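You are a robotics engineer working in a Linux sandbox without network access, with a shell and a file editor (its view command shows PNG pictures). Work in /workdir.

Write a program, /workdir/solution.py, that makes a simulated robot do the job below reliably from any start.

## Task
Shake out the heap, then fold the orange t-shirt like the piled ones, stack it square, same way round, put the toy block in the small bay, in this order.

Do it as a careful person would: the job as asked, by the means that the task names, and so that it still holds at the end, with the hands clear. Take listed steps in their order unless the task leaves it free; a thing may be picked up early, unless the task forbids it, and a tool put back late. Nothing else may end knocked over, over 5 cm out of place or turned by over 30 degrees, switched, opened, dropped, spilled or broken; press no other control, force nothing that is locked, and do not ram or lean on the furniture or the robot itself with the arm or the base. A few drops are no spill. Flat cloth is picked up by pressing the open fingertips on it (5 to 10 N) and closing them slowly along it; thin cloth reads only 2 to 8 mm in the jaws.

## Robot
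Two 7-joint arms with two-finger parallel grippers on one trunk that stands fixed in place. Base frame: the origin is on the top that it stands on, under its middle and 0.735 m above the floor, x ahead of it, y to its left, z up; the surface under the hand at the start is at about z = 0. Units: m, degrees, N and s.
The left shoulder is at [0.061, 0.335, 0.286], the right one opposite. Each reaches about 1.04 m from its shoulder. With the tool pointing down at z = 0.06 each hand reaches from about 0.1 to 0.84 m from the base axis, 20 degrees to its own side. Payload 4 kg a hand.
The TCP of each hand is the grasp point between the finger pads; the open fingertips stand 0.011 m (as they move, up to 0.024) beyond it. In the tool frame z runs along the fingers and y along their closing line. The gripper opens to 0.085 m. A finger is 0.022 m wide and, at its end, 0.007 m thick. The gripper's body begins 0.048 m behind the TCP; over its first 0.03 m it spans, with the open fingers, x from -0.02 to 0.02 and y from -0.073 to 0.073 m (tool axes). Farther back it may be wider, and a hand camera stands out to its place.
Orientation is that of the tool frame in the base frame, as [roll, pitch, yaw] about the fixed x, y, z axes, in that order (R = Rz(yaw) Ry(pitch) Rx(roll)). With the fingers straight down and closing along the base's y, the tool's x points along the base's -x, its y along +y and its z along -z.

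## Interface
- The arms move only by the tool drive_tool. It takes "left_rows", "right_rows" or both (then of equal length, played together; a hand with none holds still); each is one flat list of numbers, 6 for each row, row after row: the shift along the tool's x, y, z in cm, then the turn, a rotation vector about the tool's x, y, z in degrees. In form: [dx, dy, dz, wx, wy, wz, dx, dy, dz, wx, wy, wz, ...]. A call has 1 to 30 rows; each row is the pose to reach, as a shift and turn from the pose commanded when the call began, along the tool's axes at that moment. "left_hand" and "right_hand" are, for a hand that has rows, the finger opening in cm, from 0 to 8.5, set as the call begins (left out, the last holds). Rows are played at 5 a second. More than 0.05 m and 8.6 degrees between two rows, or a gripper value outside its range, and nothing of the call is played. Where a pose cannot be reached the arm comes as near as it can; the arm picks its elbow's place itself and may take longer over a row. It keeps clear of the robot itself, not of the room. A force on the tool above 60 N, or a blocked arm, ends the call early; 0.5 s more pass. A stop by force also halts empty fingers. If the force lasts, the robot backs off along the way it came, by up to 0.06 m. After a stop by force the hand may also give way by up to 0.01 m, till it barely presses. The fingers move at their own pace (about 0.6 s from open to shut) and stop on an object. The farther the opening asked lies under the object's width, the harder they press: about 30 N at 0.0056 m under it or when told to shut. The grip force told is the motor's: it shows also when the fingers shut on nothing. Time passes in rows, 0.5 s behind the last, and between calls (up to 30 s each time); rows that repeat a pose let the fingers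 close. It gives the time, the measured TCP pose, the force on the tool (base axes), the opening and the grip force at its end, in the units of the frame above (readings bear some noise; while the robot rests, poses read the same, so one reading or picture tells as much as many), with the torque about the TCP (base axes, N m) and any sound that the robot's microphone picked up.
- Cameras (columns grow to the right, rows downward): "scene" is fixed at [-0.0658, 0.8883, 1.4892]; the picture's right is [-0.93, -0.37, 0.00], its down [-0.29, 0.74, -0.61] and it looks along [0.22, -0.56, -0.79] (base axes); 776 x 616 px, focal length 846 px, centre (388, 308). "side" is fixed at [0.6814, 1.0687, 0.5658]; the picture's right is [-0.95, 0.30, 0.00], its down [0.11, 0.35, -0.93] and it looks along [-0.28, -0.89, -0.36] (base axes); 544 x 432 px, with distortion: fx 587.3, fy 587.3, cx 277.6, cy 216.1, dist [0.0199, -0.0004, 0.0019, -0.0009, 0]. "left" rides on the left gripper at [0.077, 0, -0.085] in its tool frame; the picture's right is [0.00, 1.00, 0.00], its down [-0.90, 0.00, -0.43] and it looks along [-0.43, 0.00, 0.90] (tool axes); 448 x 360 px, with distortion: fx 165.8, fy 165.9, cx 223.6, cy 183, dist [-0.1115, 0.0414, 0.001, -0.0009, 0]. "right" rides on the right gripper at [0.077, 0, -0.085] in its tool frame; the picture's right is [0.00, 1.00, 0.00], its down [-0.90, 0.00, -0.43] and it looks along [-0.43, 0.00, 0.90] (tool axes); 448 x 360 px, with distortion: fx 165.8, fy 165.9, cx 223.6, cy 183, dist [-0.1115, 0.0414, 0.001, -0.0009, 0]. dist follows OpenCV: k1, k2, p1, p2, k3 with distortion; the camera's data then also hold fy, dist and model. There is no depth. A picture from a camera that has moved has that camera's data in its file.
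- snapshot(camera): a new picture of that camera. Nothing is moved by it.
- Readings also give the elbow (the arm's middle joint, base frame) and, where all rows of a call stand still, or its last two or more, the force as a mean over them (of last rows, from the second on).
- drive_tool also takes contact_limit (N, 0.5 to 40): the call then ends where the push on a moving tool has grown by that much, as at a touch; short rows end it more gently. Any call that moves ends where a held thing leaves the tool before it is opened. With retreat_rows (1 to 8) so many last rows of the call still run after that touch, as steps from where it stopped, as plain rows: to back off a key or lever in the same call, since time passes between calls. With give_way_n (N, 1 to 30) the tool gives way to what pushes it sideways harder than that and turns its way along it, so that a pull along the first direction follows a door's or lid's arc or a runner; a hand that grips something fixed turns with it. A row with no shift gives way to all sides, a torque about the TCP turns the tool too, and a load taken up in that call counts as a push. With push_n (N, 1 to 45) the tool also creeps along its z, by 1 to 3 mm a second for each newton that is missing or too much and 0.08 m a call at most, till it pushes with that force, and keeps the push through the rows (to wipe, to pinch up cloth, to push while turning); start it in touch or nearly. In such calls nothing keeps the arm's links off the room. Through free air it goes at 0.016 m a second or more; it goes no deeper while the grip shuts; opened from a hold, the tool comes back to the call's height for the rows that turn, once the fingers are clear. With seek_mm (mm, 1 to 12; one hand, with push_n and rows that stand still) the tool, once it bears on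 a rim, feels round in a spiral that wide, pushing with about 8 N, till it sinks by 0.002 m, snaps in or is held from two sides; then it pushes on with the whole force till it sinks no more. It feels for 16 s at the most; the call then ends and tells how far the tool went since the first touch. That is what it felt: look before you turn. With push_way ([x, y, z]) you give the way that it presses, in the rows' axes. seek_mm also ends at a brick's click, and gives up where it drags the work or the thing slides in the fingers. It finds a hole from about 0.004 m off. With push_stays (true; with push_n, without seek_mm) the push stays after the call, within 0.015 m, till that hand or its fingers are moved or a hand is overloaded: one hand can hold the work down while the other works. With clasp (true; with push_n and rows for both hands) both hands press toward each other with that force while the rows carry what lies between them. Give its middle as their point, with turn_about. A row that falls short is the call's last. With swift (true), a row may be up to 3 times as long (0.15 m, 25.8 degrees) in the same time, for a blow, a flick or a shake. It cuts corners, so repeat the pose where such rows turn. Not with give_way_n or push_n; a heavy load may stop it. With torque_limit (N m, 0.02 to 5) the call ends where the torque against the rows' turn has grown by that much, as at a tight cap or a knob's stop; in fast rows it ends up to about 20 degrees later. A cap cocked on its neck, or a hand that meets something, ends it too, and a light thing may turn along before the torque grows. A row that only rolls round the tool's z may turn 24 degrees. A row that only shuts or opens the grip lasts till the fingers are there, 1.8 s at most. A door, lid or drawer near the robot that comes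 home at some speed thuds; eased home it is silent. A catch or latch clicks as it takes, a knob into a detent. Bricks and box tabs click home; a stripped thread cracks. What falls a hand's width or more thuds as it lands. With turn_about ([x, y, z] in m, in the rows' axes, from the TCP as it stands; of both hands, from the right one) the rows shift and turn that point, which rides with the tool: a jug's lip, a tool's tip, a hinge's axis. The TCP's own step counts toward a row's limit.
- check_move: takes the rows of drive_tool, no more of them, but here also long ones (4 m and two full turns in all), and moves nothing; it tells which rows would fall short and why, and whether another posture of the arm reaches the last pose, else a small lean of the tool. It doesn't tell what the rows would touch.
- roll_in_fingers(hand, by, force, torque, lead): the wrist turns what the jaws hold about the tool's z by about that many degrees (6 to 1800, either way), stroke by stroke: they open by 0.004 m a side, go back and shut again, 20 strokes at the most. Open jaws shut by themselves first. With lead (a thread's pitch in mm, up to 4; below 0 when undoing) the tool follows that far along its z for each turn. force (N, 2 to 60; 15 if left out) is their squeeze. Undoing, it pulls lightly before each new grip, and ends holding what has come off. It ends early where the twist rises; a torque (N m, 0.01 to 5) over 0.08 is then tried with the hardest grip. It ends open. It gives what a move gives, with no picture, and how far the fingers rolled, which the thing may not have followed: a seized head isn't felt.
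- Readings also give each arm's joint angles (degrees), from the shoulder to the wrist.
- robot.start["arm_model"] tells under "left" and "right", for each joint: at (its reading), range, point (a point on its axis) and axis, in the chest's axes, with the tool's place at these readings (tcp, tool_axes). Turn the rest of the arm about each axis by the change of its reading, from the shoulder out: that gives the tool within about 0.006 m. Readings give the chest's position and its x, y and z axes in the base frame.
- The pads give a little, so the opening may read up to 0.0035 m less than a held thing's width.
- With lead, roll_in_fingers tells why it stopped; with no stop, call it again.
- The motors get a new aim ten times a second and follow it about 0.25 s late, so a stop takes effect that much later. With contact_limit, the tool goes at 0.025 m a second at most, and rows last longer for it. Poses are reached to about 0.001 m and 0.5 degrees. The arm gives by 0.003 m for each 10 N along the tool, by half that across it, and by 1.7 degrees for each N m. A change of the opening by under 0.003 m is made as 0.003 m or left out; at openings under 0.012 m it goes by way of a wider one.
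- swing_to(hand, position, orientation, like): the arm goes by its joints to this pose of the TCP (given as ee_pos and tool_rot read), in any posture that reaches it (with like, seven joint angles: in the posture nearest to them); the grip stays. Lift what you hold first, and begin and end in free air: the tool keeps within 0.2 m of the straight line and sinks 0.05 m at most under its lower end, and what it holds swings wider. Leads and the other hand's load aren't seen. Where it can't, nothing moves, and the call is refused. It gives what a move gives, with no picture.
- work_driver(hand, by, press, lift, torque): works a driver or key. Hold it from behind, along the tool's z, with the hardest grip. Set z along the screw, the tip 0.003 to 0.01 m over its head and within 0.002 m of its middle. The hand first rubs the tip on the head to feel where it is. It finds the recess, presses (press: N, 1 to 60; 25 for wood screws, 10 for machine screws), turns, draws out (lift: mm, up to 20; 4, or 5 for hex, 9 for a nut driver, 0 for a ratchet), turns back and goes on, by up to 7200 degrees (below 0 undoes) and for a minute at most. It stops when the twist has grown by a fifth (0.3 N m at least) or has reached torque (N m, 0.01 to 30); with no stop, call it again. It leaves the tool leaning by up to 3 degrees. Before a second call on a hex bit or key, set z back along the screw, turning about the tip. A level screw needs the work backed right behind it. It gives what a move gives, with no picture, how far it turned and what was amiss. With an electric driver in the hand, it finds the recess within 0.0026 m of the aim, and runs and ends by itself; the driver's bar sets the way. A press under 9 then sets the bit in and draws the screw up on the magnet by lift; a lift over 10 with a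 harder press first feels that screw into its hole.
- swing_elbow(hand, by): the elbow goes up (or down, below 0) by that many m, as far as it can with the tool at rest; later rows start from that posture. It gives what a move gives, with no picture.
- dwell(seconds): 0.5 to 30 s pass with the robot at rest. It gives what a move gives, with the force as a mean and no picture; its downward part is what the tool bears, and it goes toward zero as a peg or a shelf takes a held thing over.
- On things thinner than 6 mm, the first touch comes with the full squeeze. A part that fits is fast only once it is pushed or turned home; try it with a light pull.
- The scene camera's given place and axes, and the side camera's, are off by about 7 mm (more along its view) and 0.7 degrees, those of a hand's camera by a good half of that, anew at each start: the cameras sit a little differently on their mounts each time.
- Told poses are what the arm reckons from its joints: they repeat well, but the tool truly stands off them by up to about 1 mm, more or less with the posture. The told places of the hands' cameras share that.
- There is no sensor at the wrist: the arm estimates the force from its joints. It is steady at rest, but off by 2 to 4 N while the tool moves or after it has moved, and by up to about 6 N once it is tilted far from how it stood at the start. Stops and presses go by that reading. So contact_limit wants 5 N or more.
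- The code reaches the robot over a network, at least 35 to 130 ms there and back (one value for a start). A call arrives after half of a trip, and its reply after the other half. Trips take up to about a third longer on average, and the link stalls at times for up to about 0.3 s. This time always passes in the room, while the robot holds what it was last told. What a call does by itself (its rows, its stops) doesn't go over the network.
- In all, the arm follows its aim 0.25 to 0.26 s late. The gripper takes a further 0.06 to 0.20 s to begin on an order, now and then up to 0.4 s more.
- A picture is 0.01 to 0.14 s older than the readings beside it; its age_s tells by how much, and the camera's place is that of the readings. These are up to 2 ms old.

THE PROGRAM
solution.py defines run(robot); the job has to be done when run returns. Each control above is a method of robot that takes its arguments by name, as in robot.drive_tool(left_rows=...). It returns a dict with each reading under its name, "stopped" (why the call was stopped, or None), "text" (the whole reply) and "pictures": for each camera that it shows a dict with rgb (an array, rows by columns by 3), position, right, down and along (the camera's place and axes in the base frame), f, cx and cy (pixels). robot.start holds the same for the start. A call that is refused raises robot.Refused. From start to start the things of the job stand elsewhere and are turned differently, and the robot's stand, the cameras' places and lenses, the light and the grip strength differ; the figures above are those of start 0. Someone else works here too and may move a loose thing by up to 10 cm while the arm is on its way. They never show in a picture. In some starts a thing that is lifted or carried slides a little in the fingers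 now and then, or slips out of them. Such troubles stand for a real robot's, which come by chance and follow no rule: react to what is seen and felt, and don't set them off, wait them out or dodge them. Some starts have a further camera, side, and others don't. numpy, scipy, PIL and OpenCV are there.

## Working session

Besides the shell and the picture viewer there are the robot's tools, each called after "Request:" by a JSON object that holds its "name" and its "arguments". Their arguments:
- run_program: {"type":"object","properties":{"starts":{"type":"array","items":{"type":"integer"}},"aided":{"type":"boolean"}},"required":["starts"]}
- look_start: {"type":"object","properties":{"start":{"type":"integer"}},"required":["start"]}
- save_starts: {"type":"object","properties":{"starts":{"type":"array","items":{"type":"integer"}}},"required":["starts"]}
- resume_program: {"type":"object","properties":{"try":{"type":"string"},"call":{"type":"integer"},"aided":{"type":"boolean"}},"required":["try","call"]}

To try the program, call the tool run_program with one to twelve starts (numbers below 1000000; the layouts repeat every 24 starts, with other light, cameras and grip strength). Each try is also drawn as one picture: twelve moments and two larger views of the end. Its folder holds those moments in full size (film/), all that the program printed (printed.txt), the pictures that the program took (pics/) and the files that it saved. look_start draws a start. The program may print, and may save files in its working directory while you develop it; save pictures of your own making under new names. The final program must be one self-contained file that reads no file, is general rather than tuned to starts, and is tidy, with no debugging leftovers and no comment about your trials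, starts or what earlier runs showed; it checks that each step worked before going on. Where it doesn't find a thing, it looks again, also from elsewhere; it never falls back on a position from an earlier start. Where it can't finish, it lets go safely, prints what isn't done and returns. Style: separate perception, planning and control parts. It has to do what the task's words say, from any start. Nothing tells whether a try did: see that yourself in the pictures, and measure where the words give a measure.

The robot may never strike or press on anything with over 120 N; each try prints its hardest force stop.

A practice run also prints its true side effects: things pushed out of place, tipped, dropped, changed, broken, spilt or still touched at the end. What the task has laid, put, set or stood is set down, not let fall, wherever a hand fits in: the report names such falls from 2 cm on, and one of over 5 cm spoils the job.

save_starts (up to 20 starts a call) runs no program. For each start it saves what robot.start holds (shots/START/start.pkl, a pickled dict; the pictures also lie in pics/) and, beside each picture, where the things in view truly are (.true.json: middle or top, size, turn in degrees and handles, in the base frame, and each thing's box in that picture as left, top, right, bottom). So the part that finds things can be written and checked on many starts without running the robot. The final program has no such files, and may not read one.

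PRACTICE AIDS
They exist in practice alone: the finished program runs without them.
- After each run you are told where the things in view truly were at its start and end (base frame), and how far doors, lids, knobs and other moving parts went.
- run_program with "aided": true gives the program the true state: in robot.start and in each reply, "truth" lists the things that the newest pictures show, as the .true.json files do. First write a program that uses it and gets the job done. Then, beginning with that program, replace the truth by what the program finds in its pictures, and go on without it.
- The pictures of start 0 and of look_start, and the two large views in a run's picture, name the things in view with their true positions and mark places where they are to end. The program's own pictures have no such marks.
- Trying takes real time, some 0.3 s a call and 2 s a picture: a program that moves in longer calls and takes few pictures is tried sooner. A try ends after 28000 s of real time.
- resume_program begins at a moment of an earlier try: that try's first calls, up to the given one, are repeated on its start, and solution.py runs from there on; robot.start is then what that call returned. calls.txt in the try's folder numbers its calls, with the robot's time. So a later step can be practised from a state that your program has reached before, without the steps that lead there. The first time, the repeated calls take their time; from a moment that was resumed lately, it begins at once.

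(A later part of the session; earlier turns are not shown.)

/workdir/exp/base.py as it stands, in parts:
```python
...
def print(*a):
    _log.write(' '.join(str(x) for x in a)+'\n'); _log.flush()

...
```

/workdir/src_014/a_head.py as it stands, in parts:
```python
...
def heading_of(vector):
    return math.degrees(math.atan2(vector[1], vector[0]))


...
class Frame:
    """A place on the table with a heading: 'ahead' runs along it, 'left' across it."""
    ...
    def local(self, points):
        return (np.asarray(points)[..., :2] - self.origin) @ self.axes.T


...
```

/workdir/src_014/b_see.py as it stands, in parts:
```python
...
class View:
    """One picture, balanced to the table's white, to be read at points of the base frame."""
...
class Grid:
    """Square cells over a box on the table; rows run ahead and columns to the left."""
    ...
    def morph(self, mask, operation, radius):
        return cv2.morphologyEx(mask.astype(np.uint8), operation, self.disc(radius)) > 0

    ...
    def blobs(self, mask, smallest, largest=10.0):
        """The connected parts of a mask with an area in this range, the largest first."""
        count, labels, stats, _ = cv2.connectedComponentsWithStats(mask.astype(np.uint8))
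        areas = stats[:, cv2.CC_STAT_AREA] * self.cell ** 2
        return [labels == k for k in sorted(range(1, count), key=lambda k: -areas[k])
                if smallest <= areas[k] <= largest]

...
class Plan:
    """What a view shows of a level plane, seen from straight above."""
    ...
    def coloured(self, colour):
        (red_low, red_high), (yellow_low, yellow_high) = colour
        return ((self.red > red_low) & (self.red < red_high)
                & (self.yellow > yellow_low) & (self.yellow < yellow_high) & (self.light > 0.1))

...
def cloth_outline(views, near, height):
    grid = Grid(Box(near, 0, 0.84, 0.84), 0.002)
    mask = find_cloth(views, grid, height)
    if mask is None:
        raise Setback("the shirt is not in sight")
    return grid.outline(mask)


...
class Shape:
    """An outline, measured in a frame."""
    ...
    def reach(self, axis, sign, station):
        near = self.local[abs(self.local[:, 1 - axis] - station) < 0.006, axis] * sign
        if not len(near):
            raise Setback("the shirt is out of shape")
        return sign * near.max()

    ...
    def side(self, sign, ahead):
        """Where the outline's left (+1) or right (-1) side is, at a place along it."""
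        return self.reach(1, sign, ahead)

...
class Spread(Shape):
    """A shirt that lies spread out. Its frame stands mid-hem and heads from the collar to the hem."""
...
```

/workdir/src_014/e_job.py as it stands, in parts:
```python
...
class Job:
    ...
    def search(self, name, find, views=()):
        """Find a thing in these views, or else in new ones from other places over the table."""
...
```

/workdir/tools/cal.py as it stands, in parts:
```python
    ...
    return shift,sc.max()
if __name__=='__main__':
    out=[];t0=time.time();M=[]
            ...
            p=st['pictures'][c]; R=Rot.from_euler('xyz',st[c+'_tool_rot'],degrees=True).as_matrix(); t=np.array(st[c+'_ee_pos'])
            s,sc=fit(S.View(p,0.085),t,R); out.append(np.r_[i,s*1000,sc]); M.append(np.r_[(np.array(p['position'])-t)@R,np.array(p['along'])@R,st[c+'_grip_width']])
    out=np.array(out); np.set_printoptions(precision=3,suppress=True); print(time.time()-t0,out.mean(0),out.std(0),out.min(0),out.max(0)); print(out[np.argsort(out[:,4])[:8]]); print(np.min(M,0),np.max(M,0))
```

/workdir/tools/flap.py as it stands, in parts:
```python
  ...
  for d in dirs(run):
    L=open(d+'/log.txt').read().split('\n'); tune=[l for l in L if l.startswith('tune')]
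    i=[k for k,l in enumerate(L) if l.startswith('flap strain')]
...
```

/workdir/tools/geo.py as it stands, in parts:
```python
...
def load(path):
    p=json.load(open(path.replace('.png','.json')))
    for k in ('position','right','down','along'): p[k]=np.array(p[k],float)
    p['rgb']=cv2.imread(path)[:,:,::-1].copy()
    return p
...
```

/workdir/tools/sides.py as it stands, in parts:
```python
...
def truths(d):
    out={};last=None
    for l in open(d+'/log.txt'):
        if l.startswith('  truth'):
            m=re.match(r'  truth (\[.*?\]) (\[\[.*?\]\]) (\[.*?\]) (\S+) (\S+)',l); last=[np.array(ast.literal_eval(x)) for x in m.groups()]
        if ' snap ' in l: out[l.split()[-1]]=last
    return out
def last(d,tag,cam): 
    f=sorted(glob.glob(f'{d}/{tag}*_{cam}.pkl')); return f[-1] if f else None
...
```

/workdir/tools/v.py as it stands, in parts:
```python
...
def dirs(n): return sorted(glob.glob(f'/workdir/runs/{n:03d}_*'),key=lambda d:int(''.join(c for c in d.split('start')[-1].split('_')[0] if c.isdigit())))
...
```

```bash
cd /workdir && cat > tools/cal2.py <<'E'
from tools.cal import *
from tools.sides import truths
import re
CAM=np.array([[0,1,0],[-.9027,0,-.4302],[-.4302,0,.9027]])
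def axes_of(p): 
    u,_,v=np.linalg.svd(np.array([p['right'],p['down'],p['along']]).T@CAM); return u@v
def shifts(d):
    L=open(d+'/log.txt').read().split('\n'); out={}
    for j,c in enumerate(('left','right')):
        k=[i for i,l in enumerate(L) if l.endswith('snap s1_'+c)][0]
        l=[l for l in L[:k] if l.startswith('      %s ['%c[0])][-1]; ee=np.array(eval(re.search(r'\[.*?\]',l)[0]))
        p=pk(f'{d}/s1_{c}.pkl'); mount=(np.array(p['position'])-ee)@axes_of(p)
        q=json.load(open(f'{d}/pics/000_{c}.json')); q={k:(np.array(v) if isinstance(v,list) else v) for k,v in q.items()}; q['rgb']=cv2.imread(f'{d}/pics/000_{c}.png')[:,:,::-1]
        R=axes_of(q); out[c]=fit(S.View(q,.085),q['position']-R@mount,R)[0]
    return out
if __name__=='__main__':
    rows=[]
    for run in (9,10,14):
      for d in dirs(run):
        try:
            sh=shifts(d); T=truths(d)
            for tag in ('s1','s2'):
                t=T[tag+'_left']
                if t[3]<(.6 if tag=='s1' else .9): continue
                hem=t[1][:2,:2]; h=S.heading_of(hem[0]-hem[1])-90; F=S.Frame(hem.mean(0),h); row=[]
                for c in ('left','right'):
                    p=pk(f'{d}/{tag}_{c}.pkl'); R=axes_of(p)
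                    for s in (np.zeros(3),sh[c]-(-.0018,0,.0012)):
                        v=S.View(p,.02); v.position=v.position+R@s; sp=S.Spread(S.cloth_outline([v],F.at(-.2),.004),h); row+=[*F.local(sp.frame.origin),sp.width]
                rows.append(np.r_[row,sh['left'],sh['right']])
        except Exception as e: print(d,repr(e)[:60])
    A=np.array(rows)*1000; np.save('out/cal.npy',A); np.set_printoptions(precision=1,suppress=True,linewidth=150); print(len(A))
    for n,k in (('raw',0),('cal',3)):
        l,r=A[:,k:k+3],A[:,6+k:9+k]; print(n,'left',l.mean(0),l.std(0),'right',r.mean(0),r.std(0),'diff',(l-r).mean(0),(l-r).std(0),abs(l-r).max(0))
E
python -m tools.cal2
```

```text
/workdir/runs/009_start15 IndexError('list index out of range')
/workdir/runs/009_start24 IndexError('list index out of range')
/workdir/runs/009_start49 IndexError('list index out of range')
/workdir/runs/009_start80 IndexError('list index out of range')
/workdir/runs/009_start99 IndexError('list index out of range')
/workdir/runs/009_start133 IndexError('list index out of range')
/workdir/runs/009_start156 IndexError('list index out of range')
/workdir/runs/009_start185 IndexError('list index out of range')
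/workdir/runs/009_start202 IndexError('list index out of range')
/workdir/runs/009_start235 IndexError('list index out of range')
/workdir/runs/009_start245 IndexError('list index out of range')
/workdir/runs/009_start284 IndexError('list index out of range')
/workdir/runs/014_start871 KeyError('s2_left')
42
raw left [  4.3  54.5 220.8] [16.4 41.1 56.4] right [  5.6 -29.1 242.5] [ 8.3 13.9 25.1] diff [ -1.3  83.6 -21.7] [12.2 45.  57.3] [ 46.1 277.8 130.8]
cal left [  4.7  55.4 221.2] [16.4 41.3 56.8] right [  6.2 -29.1 242.7] [ 8.1 13.7 24.5] diff [ -1.5  84.5 -21.6] [12.5 45.6 57.5] [ 47.5 278.5 129. ]
```

```bash
cd /workdir && python - <<'E'
from tools.cal2 import *
rows=[]
for run in (10,14):
  for d in dirs(run):
    try:
        sh=shifts(d); T=truths(d)
        for tag in ('s1','s2'):
            t=T[tag+'_left']
            if t[3]<(.6 if tag=='s1' else .9): continue
            hem=t[1][:2,:2]; h=S.heading_of(hem[0]-hem[1])-90; F=S.Frame(hem.mean(0),h); row=[]
            for c,sg,cor in (('left',1,hem[0]),('right',-1,hem[1])):
                p=pk(f'{d}/{tag}_{c}.pkl'); R=axes_of(p)
                for s in (np.zeros(3),sh[c]-(-.0018,0,.0012)):
                    v=S.View(p,.02); v.position=v.position+R@s; o=S.cloth_outline([v],F.at(-.2),.004); sp=S.Shape(o,F)
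                    row+=[np.mean([sp.reach(0,1,x) for x in (-.03,0,.03)]),np.mean([sp.side(sg,x) for x in (-.02,-.03)])-F.local(cor)[1]]
            rows.append(np.r_[row,sh['left'],sh['right']])
    except Exception as e: print(d,repr(e)[:60])
A=np.array(rows)*1000; np.set_printoptions(precision=1,suppress=True,linewidth=150); print(len(A))
mad=lambda X:1.48*np.median(abs(X-np.median(X,0)),0)
for n,k in (('raw',0),('cal',2)):
    l,r=A[:,k:k+2],A[:,4+k:6+k]; print(n,'left',np.median(l,0),mad(l),'right',np.median(r,0),mad(r),'hem diff',(l-r)[:,0].mean().round(1),(l-r)[:,0].std().round(1),abs(l-r)[:,0].max().round(1))
E
```

```text
/workdir/runs/014_start871 KeyError('s2_left')
/workdir/runs/014_start991 Setback('the shirt is out of shape')
40
raw left [5.6 4.6] [10.3  8.5] right [5.5 1.6] [5.9 6.4] hem diff -3.4 20.4 127.5
cal left [4.9 4.7] [10.7  6.8] right [5.6 1. ] [6.2 2.7] hem diff -3.9 20.0 127.5
```

```bash
cd /workdir && python - <<'E'
from tools.cal2 import *
rows=[]
for run in (10,14):
  for d in dirs(run):
    try:
        sh=shifts(d); T=truths(d); tag='s4'
        if not os.path.exists(f'{d}/s4_left.pkl'): continue
        t=T['s4_left']; row=[]
        P={c:pk(f'{d}/{tag}_{c}.pkl') for c in ('left','right')}; h=S.heading_of(P['left']['position']-P['right']['position'])-90
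        g=S.Grid(S.Box(t[0][:2],h,.3,.3),.001)
        for cal in (0,1):
            c2=[]
            for c in P:
                v=S.View(P[c],.02); v.position=v.position+cal*axes_of(P[c])@(sh[c]-(-.0018,0,.0012)); pl=S.Plan(v,g,0.022)
                m=g.morph(pl.coloured(S.ORANGE),cv2.MORPH_CLOSE,.04)&(pl.red<.25)&pl.seen; m=g.morph(m,cv2.MORPH_OPEN,.012)
                c2.append(g.box.local(g.points[g.blobs(m,.0005)[0]].mean(0)))
            row+=list(c2[0]-c2[1])
        rows.append(row)
    except Exception as e: print(d,repr(e)[:60])
A=np.array(rows)*1000; np.set_printoptions(precision=1,suppress=True,linewidth=150); print(A.T); print(A.mean(0),A.std(0))
E
```

```text
[[ -0.5   0.2  -3.9  -4.3  -0.7  -3.    7.1  -1.4  -2.3   0.4  -0.6  -2.1  -8.    0.1  10.1  -6.6  -1.3  -8.7   0.4   0.1]
 [ -6.3  -4.9  -8.2  -0.8   0.8  -8.7  -2.7  -7.1  -3.9 -18.6  -4.5   2.2 -26.2  -7.  -24.3 -30.4 -37.6 -18.5  -9.  -23.9]
 [  2.   -2.6  -1.   -3.9  -3.    0.1  -0.6  -0.9  -2.5   0.3  -2.2   0.7  -3.7  -2.9   1.7  -3.1   1.    1.5  -0.6  -4.2]
 [ -7.5  -9.6  -4.8  -2.6  -5.2  -6.9  -4.8  -4.7   1.6 -13.   -5.   -2.4 -25.2  -4.4 -25.7 -27.  -28.  -20.8  -9.8 -22.6]]
[ -1.3 -12.   -1.2 -11.4] [ 4.3 11.   1.9  9.4]
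```

```bash
cd /workdir && python - <<'E'
from tools.cal2 import *
rows=[]
for d in ('runs/014_start1009','runs/010_start288'):
    r=[]
    for tag in ('s2','s4'):
      for c in ('left','right'):
        p=pk(f'{d}/{tag}_{c}.pkl'); v=S.View(p,.02); im=rgb(p,None,1.4); im[v.clear==0]//=2; r.append(cv2.resize(im,(404,324))); print(d,tag,c,p['position'],p['along'])
    rows.append(np.hstack(r))
cv2.imwrite('out/a.png',np.vstack(rows))
E
grep -E '^  truth' runs/014_start1009/log.txt | awk '{print $(NF-1),$NF}' | tr '\n' ';'; sed -n '/^def overview/,/^def camera_over/p' src_010/c_plan.py
```

```text
runs/014_start1009 s2 left [0.3782 0.2964 0.4419] [ 0.125  -0.3781 -0.9172]
runs/014_start1009 s2 right [ 0.5004 -0.0792  0.4277] [-0.1709  0.5232 -0.8349]
runs/014_start1009 s4 left [0.4522 0.3494 0.4287] [ 0.1417 -0.535  -0.8329]
runs/014_start1009 s4 right [ 0.5425 -0.0548  0.4273] [ 0.0035  0.5694 -0.822 ]
runs/010_start288 s2 left [0.3575 0.2337 0.4284] [ 0.2132 -0.5129 -0.8315]
runs/010_start288 s2 right [ 0.5153 -0.1485  0.4281] [-0.2117  0.508  -0.8349]
runs/010_start288 s4 left [0.4119 0.2672 0.4292] [ 0.2161 -0.5036 -0.8365]
runs/010_start288 s4 right [ 0.5712 -0.1121  0.4275] [-0.2115  0.5128 -0.832 ]
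0.2 0.111;0.65 0.029;0.94 0.029;0.68 0.028;0.41 0.036;0.2 0.052;0.22 0.092;def overview(middle, heading):
    """Both cameras over a place, each on its own side."""
    return [[both(lambda s: Way(frame.at(0, s * 0.115), height, frame.heading + 90 * s, -8 * s * frame.axes[1]), 0.02)]
            for height in (0.33, 0.28) for frame in (Frame(middle, heading), Frame(middle, 0.4 * heading))]


def camera_over(hand, place, heading, height):
```

View /workdir/out/a.png

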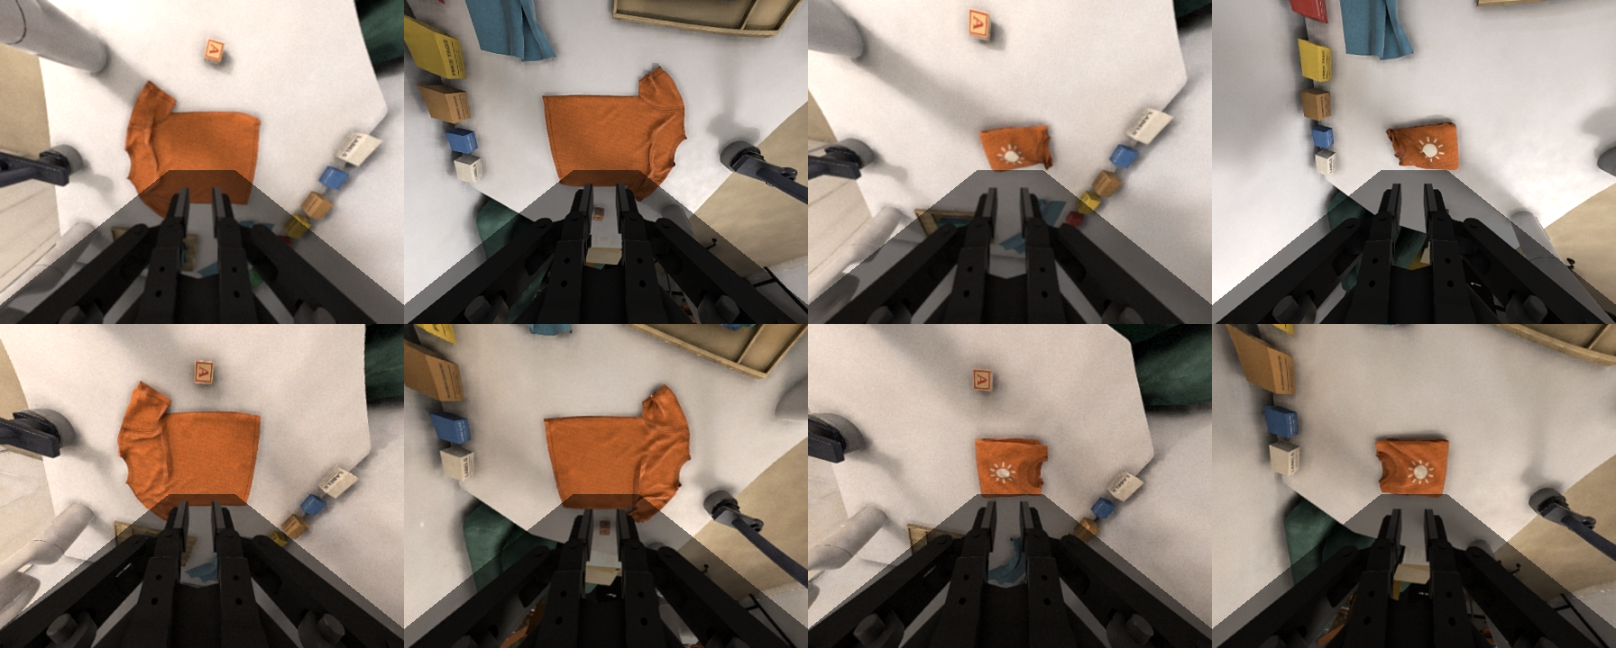

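```bash
cd /workdir && python -m tools.grips 14 | cut -c1-230;  python -m tools.grips 9 10 | cut -c1-34 | paste - - - -; sed -n '/^= stays True \[0.355/,/^SETBACK/p' runs/014_start1077/log.txt | tail -32 | cut -c1-260; grep -B22 -m1 '^SETBACK stack' runs/014_start991/log.txt | cut -c1-330
```

```text
 871 he 1.1/2.9>1.1/2.5(6,5)
 911 he 2.9/3.2>2.9/3.2(6,7) fl 2.3/2.0>2.3/2.0(2,2) si 3.2/2.9>3.2/2.9(8,4) si 2.0/2.3>2.0/2.3(7,9) ha 4.0/6.4>3.6/3.6(11,7) st 6.8/6.4>6.4/6.0(5,7) st 6.4/6.4>6.4/6.0(4,5) bl 40.0/20.0>40.0/20.0(0,2)
 922 he 2.3/3.3>2.3/2.6(4,4) fl 3.6/2.6>3.3/2.6(4,-2) si 2.3/2.6>2.3/2.6(10,4) si 2.3/2.6>2.3/2.3(9,4) ha 3.6/8.3>3.3/4.0(17,3) st 7.3/5.9>6.3/5.3(11,4) bl 39.9/20.1>39.9/20.1(3,-4)
 952 he 3.2/2.8>3.2/2.8(3,5) fl 2.8/2.3>2.8/2.3(4,0)
 983 he 2.0/2.5>2.0/2.5(4,5) fl 2.5/2.5>2.0/2.5(2,0) si 2.0/2.5>2.0/2.0(8,4) si 2.8/1.7>2.8/1.7(9,5) si 3.6/2.5>3.1/2.5(12,6) ha 5.6/3.1>5.3/3.1(8,3) st 8.4/7.3>7.6/6.7(15,4) bl 40.0/20.4>40.0/20.4(0,0)
 991 he 3.6/3.1>3.1/3.1(6,4) fl 3.6/3.1>3.1/2.8(1,0) si 3.6/2.0>3.1/2.0(7,5) si 2.5/2.8>2.5/2.8(7,11) ha 3.6/5.6>3.6/3.6(4,11) st 7.6/7.3>6.7/6.4(8,6) st 0.0/0.0>40.0/40.0(0,1) st 0.0/0.0>40.0/40.0(0,1) st 0.0/0.0>30.8/30.0(5,6) s
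1009 he 2.6/3.3>2.6/3.3(4,3) fl 2.3/2.3>2.3/2.3(1,1) si 7.9/3.3>3.6/3.3(9,4) si 2.3/3.6>2.3/3.6(6,9) ha 7.9/4.0>3.3/3.3(11,8) st 6.9/8.3>6.3/7.6(5,7) bl 39.9/19.5>39.9/19.5(1,2)
1045 he 2.7/3.5>2.7/3.5(5,6) fl 2.7/3.2>2.7/3.2(2,0)
1077 he 3.2/2.8>3.2/2.8(3,5) fl 3.2/2.8>2.8/2.8(3,1) si 3.2/2.8>2.8/2.8(10,10) si 2.8/2.4>2.8/2.4(6,11) ha 3.2/3.2>2.8/3.2(13,6) st 7.7/6.6>6.6/6.3(5,3) bl 39.9/19.6>39.9/19.6(1,0)
1097 he 3.2/4.4>3.2/4.0(3,5) fl 3.6/2.8>3.6/2.8(1,2)
1106 he 2.3/3.5>2.3/3.2(2,4) fl 2.0/2.3>2.3/2.3(0,0) si 2.3/2.0>2.3/2.0(9,7) si 2.9/2.9>2.9/2.9(8,9) ha 5.2/5.2>4.9/3.5(7,8) st 6.7/6.7>6.4/6.7(6,5) bl 25.2/40.0>25.2/40.0(0,0)
1142 he 2.7/2.7>2.7/2.7(7,3) fl 3.6/2.7>3.3/2.7(0,2) si 3.3/2.4>3.3/2.4(8,5) si 2.4/2.4>2.4/2.1(6,10) ha 4.5/3.9>3.9/3.6(14,5) st 7.2/6.9>7.2/6.0(8,8) bl 39.9/20.1>39.9/20.1(0,1)
  15 sh 2.8/3.2>2.8/3.2(1,4) fl 2.	  24 sh 2.9/3.1>2.9/2.9(4,4) fl 1.	  49 sh 3.2/2.9>2.9/2.5(3,5) fl 0.	  80 sh 2.3/2.9>2.3/2.9(2,7) fl 1.
  99 sh 2.3/2.3>2.3/2.3(4,5) fl 2.	 133 sh 2.1/3.1>2.1/2.9(3,6) fl 0.	 156 sh 2.9/2.9>2.9/2.3(3,4) fl 0.	 185 
 202 	 235 sh 3.2/2.7>2.7/2.7(4,6) fl 2.	 245 sh 2.3/2.3>2.3/2.1(1,3) fl 0.	 284 sh 2.8/3.2>2.8/3.2(3,6) fl 2.
 288 he 2.7/4.0>2.7/3.5(5,8) fl 2.	 313 he 2.9/2.4>2.4/2.4(2,6) fl 3.	 338 he 2.5/2.5>2.0/2.5(3,8) fl 2.	 367 he 2.7/2.0>2.7/1.5(6,6) fl 2.
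 393 he 2.7/3.6>2.7/3.6(4,4) fl 3.	 431 he 2.3/3.2>2.3/3.2(4,7) fl 2.	 449 he 3.2/3.6>3.2/3.6(3,8) fl 2.	 466 he 2.9/2.0>2.9/2.0(3,3) fl 2.
 485 he 2.8/3.6>2.4/3.2(2,5) fl 2.	 516 he 2.5/2.5>2.5/2.0(3,6) fl 2.	 548 he 2.9/3.6>2.9/3.2(2,7) fl 2.	 573 he 1.9/2.3>1.9/2.3(3,5) fl 2.
= stays True [0.355 0.4  ] 76.0 0.040 x 0.040 -> [0.357 0.401] 76.0 0.038 x 0.041 true [0.359, 0.4, 0.02] -104.0
block strain 0.6
     l 75:6,23 75:6,23 75:6,23 75:6,23 75:6,23* 75:6,23 75:6,23 57:6,18 39:7,12 21:7,6 3:7,0 -14:8,-5 -32:8,-11 -51:8,-17 -69:9,-22 -69:9,-22 -69:-1,-26 -69:-1,-26 -69:9,-22 -69:9,-22 -69:9,-22 -69:9,-22 -69:9,-22
     r 0:0,0 0:0,0 0:0,0 0:0,0 0:0,0* 0:0,0 0:0,0 0:0,0 0:0,0 0:0,0 0:0,0 0:0,0 0:0,0 0:0,0 0:0,0 0:0,0 0:10,0 0:20,0 0:30,-10 0:20,-10 0:20,-10 0:20,-10 0:30,-10
   #92 drive_tool 1 {} t 195.6 real 1 None
      l [0.3403, 0.3396, 0.1614] [1.5, 0.1, 0.6] w 0.0752 0.0 [  20   12   -5  131   35   47 -127]
      r [0.4596, -0.5335, 0.2842] [-1.1, 1.0, 0.4] w 0.0196 0.0 [-41  22 -20  85   8  74  20]
   #93 drive_tool 3 {'left_hand': 7.5} t 196.7 real 2 None
      l [0.3485, 0.3719, 0.0876] [1.6, -0.2, 0.3] w 0.0752 0.1 [  18   24    2  137   52   30 -140]
      r [0.4596, -0.5334, 0.2842] [-1.2, 1.2, 0.3] w 0.0196 0.1 [-41  22 -20  85   8  74  20]
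   #94 drive_tool 7 {'contact_limit': 8} t 199.2 real 3 None
      l [0.3526, 0.3908, 0.0425] [3.0, 1.2, 1.5] w 0.0752 0.1 [  22   34   13  140   69   18 -156]
      r [0.4596, -0.5335, 0.2842] [-1.1, 1.2, 0.2] w 0.0196 0.0 [-41  22 -20  85   8  74  20]
   #95 drive_tool 1 {'left_hand': 0} t 200.9 real 2 None
      l [0.3524, 0.3908, 0.0426] [3.4, 1.2, 1.8] w 0.0399 25.7 [  22   34   13  140   69   18 -156]
      r [0.4596, -0.5335, 0.2842] [-1.1, 1.2, 0.4] w 0.0196 0.0 [-41  22 -20  85   8  74  20]
   #96 drive_tool 12 {} t 203.8 real 5 None
      l [0.273, 0.1195, 0.0811] [0.5, 2.3, 1.3] w 0.0399 25.2 [  30   26  -30  132   42   32 -110]
      r [0.4596, -0.5335, 0.2842] [-1.2, 1.0, 0.3] w 0.0196 0.0 [-41  22 -20  85   8  74  20]
   #97 drive_tool 12 {} t 206.9 real 7 None
      l [0.1786, -0.2044, 0.0831] [-0.3, 0.1, -1.6] w 0.0399 25.5 [ 55  44 -39 105  66  34 -80]
      r [0.4595, -0.5335, 0.2841] [-1.2, 1.1, 0.4] w 0.0196 0.0 [-41  22 -20  85   8  74  20]
   #98 swing_elbow 0 {'hand': 'left', 'by': np.float64(0.03)} t 208.6 real 3 None
      l [0.1784, -0.2044, 0.0829] [1.0, 0.3, -2.0] w 0.0399 25.6 [ 68  38 -18 106  45  23 -64]
      r [0.4596, -0.5335, 0.2841] [-1.1, 1.1, 0.5] w 0.0196 0.0 [-41  22 -20  85   8  74  20]
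   #99 drive_tool 11 {} t 209.9 real 3 None
      l [0.1706, -0.2854, 0.0823] [0.4, 0.3, -1.1] w 0.0399 25.7 [ 69  45 -22  93  48  27 -52]
      r [0.4595, -0.5335, 0.2842] [-1.2, 1.3, 0.5] w 0.0196 0.1 [-41  22 -20  85   8  74  20]
      ! ["left hand out of reach, approached as far as the arm can: row 4 (row 4: the arm would meet the robot's body; short by 0.033 m and 0.0 degrees)"]
SETBACK put_block_away a hand fell short of its path
     ? 6:pair[5, 1] 0.009 | 7:pair[5, 1] 0.009 | 8*:pair[5, 1] 0.009
     l 108:-3,9 72:5,10 36:4,10 0:9,6 -35:7,10 -35:7,10 -35:7,10 -35:7,10 -35:7,10* -35:5,6 -35:3,4 -35:7,10 -35:12,16 -35:18,24 -36:17,23 -37:10,13 -37:11,-2 -38:10,-4 -39:9,-5 -39:15,-13 -39:15,-13 -39:17,-11 -39:19,-8 -39:21,-6 -39:23,-3 -39:25,-2 -39:25,-1 -39:25,-1 -39:25,-1 -39:19,-9
     r -42:1,2 -41:-5,10 -39:-11,19 -37:-18,26 -35:-33,39 -35:-33,39 -35:-25,33 -35:-25,33 -35:-25,33* -35:-36,36 -35:-32,41 -35:-27,48 -35:-23,54 -35:-17,62 -36:-23,53 -37:-30,44 -37:-15,30 -38:-15,29 -39:5,37 -39:5,22 -39:5,22 -39:7,24 -39:9,26 -39:-15,-2 -39:-12,1 -39:-11,2 -39:-11,3 -39:-11,3 -39:-11,3 -39:-17,-5
   #78 drive_tool 12 {'left_hand': 4.0, 'right_hand': 4.0} t 195.9 real 4 None
      l [0.2955, 0.2093, 0.2295] [-0.7, 2.5, -1.9] w 0.0403 0.0 [   1    4  -39  120   14   61 -126]
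      r [0.4623, -0.1179, 0.2424] [2.3, -1.2, -0.6] w 0.0395 0.0 [ 39  24  27  91 -22  70 -48]
   #79 drive_tool 12 {'left_hand': 4.0, 'right_hand': 4.0} t 198.9 real 4 None
      l [0.2976, 0.1769, 0.1465] [0.4, 1.0, 0.2] w 0.0403 0.0 [  3  17 -48 130  34  44 -82]
      r [0.4177, 0.0124, 0.1519] [1.8, 0.2, 1.0] w 0.0395 0.0 [ 34  37  14  94 -43  64 -36]
   #80 drive_tool 11 {'left_hand': 4.0, 'right_hand': 4.0} t 201.7 real 13 None
      l [0.2998, 0.1552, 0.0274] [0.2, 1.0, 0.3] w 0.0409 0.5 [ 20  41 -39 132  68  40 -79]
      r [0.3908, 0.0892, 0.0291] [1.5, -0.7, 1.1] w 0.0395 0.1 [ 32  56   5  91 -57  58 -22]
   #81 drive_tool 1 {'left_hand': 0, 'right_hand': 0} t 203.0 real 24 None
      l [0.3002, 0.1554, 0.0308] [1.2, 2.2, 8.7] w 0.0076 21.0 [ 20  41 -40 132  67  40 -79]
      r [0.3908, 0.0904, 0.0324] [0.5, -0.3, 6.0] w 0.0073 20.7 [ 32  56   5  91 -57  59 -22]
   #82 drive_tool 12 {} t 206.1 real 37 None
      l [0.3735, 0.2577, 0.3007] [1.4, 0.9, -3.5] w 0.0067 21.1 [-19   8 -66 112  38  75 -25]
      r [0.4652, 0.1886, 0.2985] [-1.4, 0.2, -1.6] w 0.0064 20.8 [ 27  41  -2  82 -72  66 -25]
   #83 drive_tool 12 {} t 208.8 real 29 stopped in row 11 (left hand): the arm was blocked; the commanded pose is now the measured one
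      l [0.4953, 0.0444, 0.3115] [-0.9, 0.2, -1.0] w 0.0067 21.4 [  1  35 -65  78  41  79 -27]
      r [0.5792, -0.0334, 0.305] [1.3, -1.6, 0.6] w 0.0064 20.5 [ 18  45  12  50 -41  96 -48]
      ! ['the left upper arm leant on something, up to 50 N', 'hardest press of base, trunk or arm so far: 44 N', 'stops so far: 1', 'stopped in row 11 (left hand): the arm was blocked; the commanded pose is now the measured one']
SETBACK stack stopped in row 11 (left hand): the arm was blocked; the commanded pose is now the measured one
```

```bash
cd /workdir && cat tools/swivel.py; cat tools/kin.py | head -50; python - <<'E'
from tools.s import *
import re
for d in dirs(14):
    L=open(d+'/log.txt').read().split('\n'); last={}; out=[]; t0=0
    for k,l in enumerate(L):
        m=re.match(r'      ([lr]) \[.*\[(.*)\]$',l)
        if m: last[m[1]]=m[2].split()
        m=re.search(r"(swing_elbow|swing_to) 0 \{'hand': '(.)",l)
        if m:
            new=re.match(r'      ([lr]) \[.*\[(.*)\]$',L[k+1+(m[2]=='r')])[2].split(); by=re.search(r'float64\((.*?)\)|by\': (\S+)\}',l)
            out.append('%s%s %s>%s'%(m[2],(by[1] or by[2]) if by else 'TO',','.join(last.get(m[2],['?']*3)[1:3]),','.join(new[1:3])))
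    print(d[-4:],' | '.join(out[:11]))
E
```

```text
from tools.kin import *
import re,glob,sys
def calls(d):
    out=[];tag=''
    for l in open(d+'/log.txt'):
        if 'strain' in l: tag=l.split(' strain')[0]
        m=re.match(r'\s+#(\d+) (\w+) (\d+)',l)
        if m: out.append(dict(n=int(m[1]),name=m[2],rows=int(m[3]),tag=tag))
        m=re.match(r'\s+([lr]) (\[.*?\]) .*\[([-\d\s]+)\]$',l)
        if m and ' w ' in l: out[-1][m[1]]=np.array(m[3].split(),float)
    return out
def swivel(h,q):
    x,M,P,Ax=fk(h,q); sh=np.array([0.061,0.335*(1 if h=='left' else -1),0.286]); w=x-0.3095*M[:,2]
    e=P[3]; t=(w-sh)/np.linalg.norm(w-sh); a=np.cross((0,0,1),t); a/=np.linalg.norm(a); u=np.cross(t,a)
    return np.degrees(np.arctan2((e-sh)@a,(e-sh)@u))
if __name__=='__main__':
  for s in sys.argv[2:]:
    C=calls(glob.glob(f'runs/{int(sys.argv[1]):03d}_start{s}')[0]); print(s)
    for a,b in zip(C,C[1:]):
        if b['rows']==1: continue
        row='%2d %-9s %2d'%(b['n'],b['tag'],b['rows'])
        for h in ('left','right'):
            q=a[h[0]]; x0,M0=fk(h,q)[:2]; x1,M1=fk(h,b[h[0]])[:2]; rv=Rot.from_matrix(M0.T@M1).as_rotvec()
            for t in np.linspace(0,1,16)[1:]: q,_=ik(h,x0+(x1-x0)*t,M0@Rot.from_rotvec(rv*t).as_matrix(),q)
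            row+='   %s %4.0f (model %4.0f) j2 %3.0f'%(h[0],swivel(h,b[h[0]]),swivel(h,q),b[h[0]][1])
        print(row)
import numpy as np, pickle
from scipy.spatial.transform import Rotation as Rot
S=pickle.load(open('/workdir/shots/0/start.pkl','rb'))
CH=np.array(S['chest position'])
DOWN = np.array([[-1., 0, 0], [0, 1, 0], [0, 0, -1]])
def Rz(d): return Rot.from_euler('z', d, degrees=True).as_matrix()
def Ry(d): return Rot.from_euler('y', d, degrees=True).as_matrix()
def Rx(d): return Rot.from_euler('x', d, degrees=True).as_matrix()
def rod(a,t):
    K=np.array([[0,-a[2],a[1]],[a[2],0,-a[0]],[-a[1],a[0],0]]); return np.eye(3)+np.sin(t)*K+(1-np.cos(t))*K@K
def fk(h,q):
    m=S['arm_model'][h]; R=np.eye(3); t=np.zeros(3); P=[];Ax=[]
    for i in range(7):
        a=np.array(m['axis'][i]); a=a/np.linalg.norm(a); p=np.array(m['point'][i])
        P.append(R@p+t+CH); Ax.append(R@a)
        Ri=rod(a,np.radians(q[i]-m['at'][i]))
        t=R@(p-Ri@p)+t; R=R@Ri
    return R@np.array(m['tcp'])+t+CH, R@np.array(m['tool_axes']).T, np.array(P), np.array(Ax)
def ik(h,p,R,q,it=60):
    rg=np.array(S['arm_model'][h]['range']); q=np.array(q,float)
    for k in range(it):
        x,M,P,Ax=fk(h,q)
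        e=np.r_[p-x,0.3*Rot.from_matrix(R@M.T).as_rotvec()]
        if np.linalg.norm(e)<3e-4: break
        J=np.r_[np.cross(Ax,x-P).T,0.3*Ax.T]
        for _ in range(3):
            dq=np.degrees(J.T@np.linalg.solve(J@J.T+1e-3*np.eye(6),e))
            bad=((q>=rg[:,1]-1e-6)&(dq>0))|((q<=rg[:,0]+1e-6)&(dq<0))
            if not bad.any(): break
            J[:,bad]=0
        dq*=min(1,15/max(abs(dq).max(),1e-9)); q=np.clip(q+dq,rg[:,0],rg[:,1])
    return q,np.linalg.norm(e)
t871 lnp.float64(0.034) -31,-124>-26,-138 | l0.02 -13,-111>-10,-122 | lTO -19,-129>13,2
t911 rnp.float64(0.025) 43,50>39,21 | rnp.float64(0.025) 59,-35>55,-16 | rnp.float64(0.023) 50,-36>46,-18 | l0.02 47,29>45,5 | rnp.float64(0.023) 49,-32>46,-16 | l0.02 36,-27>34,-20 | l0.02 26,44>24,37 | l0.02 21,56>18,46 | lnp.float64(0.024) 26,60>19,33
t922 rnp.float64(0.027) 57,41>54,16 | lnp.float64(0.023) 52,34>49,14 | rnp.float64(0.021) 49,-30>46,-16 | lnp.float64(0.03) 48,-38>43,-16
t952 
t983 rnp.float64(0.024) 43,50>40,27 | rnp.float64(0.043) 77,-44>72,-17 | l0.02 30,-44>30,-44 | l0.02 32,-39>28,-19 | lnp.float64(0.036) 42,-44>35,-18 | l0.02 40,-28>36,-7
t991 l0.02 28,49>26,43 | l0.02 16,140>13,148 | rnp.float64(0.092) 53,-70>38,-32 | lnp.float64(0.068) 53,53>41,16 | rnp.float64(0.022) 47,-33>43,-15 | rTO 33,-51>25,10 | r0.02 41,-30>38,-1 | rnp.float64(0.024) 63,-32>60,-9 | l0.02 27,37>26,28 | r0.02 52,29>50,8 | lTO -24,19>-22,-12
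1009 l0.02 28,40>27,35 | l0.02 28,41>26,30 | l0.02 37,-35>33,-18
1045 rnp.float64(0.066) ?,?>17,-40 | l0.02 38,35>34,14
1077 lnp.float64(0.037) ?,?>18,-35 | l0.02 27,36>25,26 | l0.02 24,42>22,31 | l0.02 26,39>24,28 | lnp.float64(0.049) 58,-46>58,-46 | lnp.float64(0.031) 24,-80>14,-60 | l0.02 27,-46>21,-16 | lnp.float64(0.03) 44,-39>38,-18 | lnp.float64(0.03) 37,-48>31,-20
1097 rnp.float64(0.075) ?,?>20,-36
1106 rTO ?,?>2,-18 | l0.02 24,42>23,33 | rnp.float64(0.076) 48,-66>34,-25 | r0.02 41,-32>38,-12 | rTO 42,-44>37,3 | l0.02 16,77>14,71 | l0.02 24,49>19,10 | rnp.float64(0.021) 39,-35>34,-17 | lnp.float64(0.02) 45,-32>42,-16 | l0.02 18,-51>15,-38 | r0.02 29,40>28,34
1142 lnp.float64(0.073) ?,?>27,-25 | l0.02 28,39>27,34 | l0.02 26,46>24,38 | r0.02 44,-32>41,-12 | lnp.float64(0.021) 54,33>52,18 | rnp.float64(0.038) 41,-46>33,-18 | lnp.float64(0.029) 49,-37>44,-15
```

```bash
cd /workdir && python - <<'E'
from tools.kin import *
import math
U,Fo,W=0.4208,0.3143,0.3335-0.024
print(S['arm_model']['left']['range'])
def usual(h,tcp,axes):
    s=1 if h=='left' else -1
    reach=tcp-W*axes[:,2]-np.array([.061,.335*s,.286]); span=np.linalg.norm(reach)
    tilt=math.acos(reach[2]/span)-math.acos((U*U+span*span-Fo*Fo)/(2*U*span)); bend=math.acos((span*span-U*U-Fo*Fo)/(2*U*Fo)); turn=math.atan2(reach[1],reach[0])
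    e=(Rot.from_euler('ZY',[turn,tilt+bend]).inv()*Rot.from_matrix(axes)).as_euler('ZYZ',degrees=True)
    return np.r_[np.degrees([turn,tilt,0,bend]),e].round()
for h in ('left','right'):
    for q in ([20,30,0,80,25,60,40],[-30,10,0,110,-50,30,-120],[10,50,0,120,10,-20,150]):
        x,M,_,_=fk(h,q); print(h,q,usual(h,x,M))
E
```

```text
[[-175.0, 175.0], [-126.0, 126.0], [-175.0, 175.0], [2.0, 145.0], [-175.0, 175.0], [-117.0, 117.0], [-175.0, 175.0]]
left [20, 30, 0, 80, 25, 60, 40] [ -21.   30.    0.   80.   25.   60. -141.]
left [-30, 10, 0, 110, -50, 30, -120] [ 29.  10.   0. 111. -50.  29.  59.]
left [10, 50, 0, 120, 10, -20, 150] [ -11.   50.    0.  120. -171.   20.  151.]
right [20, 30, 0, 80, 25, 60, 40] [ 21.  30.   0.  80. -25.  60. 141.]
right [-30, 10, 0, 110, -50, 30, -120] [-29.  10.   0. 111.  50.  29. -59.]
right [10, 50, 0, 120, 10, -20, 150] [  11.   50.    0.  120.  171.   20. -151.]
```

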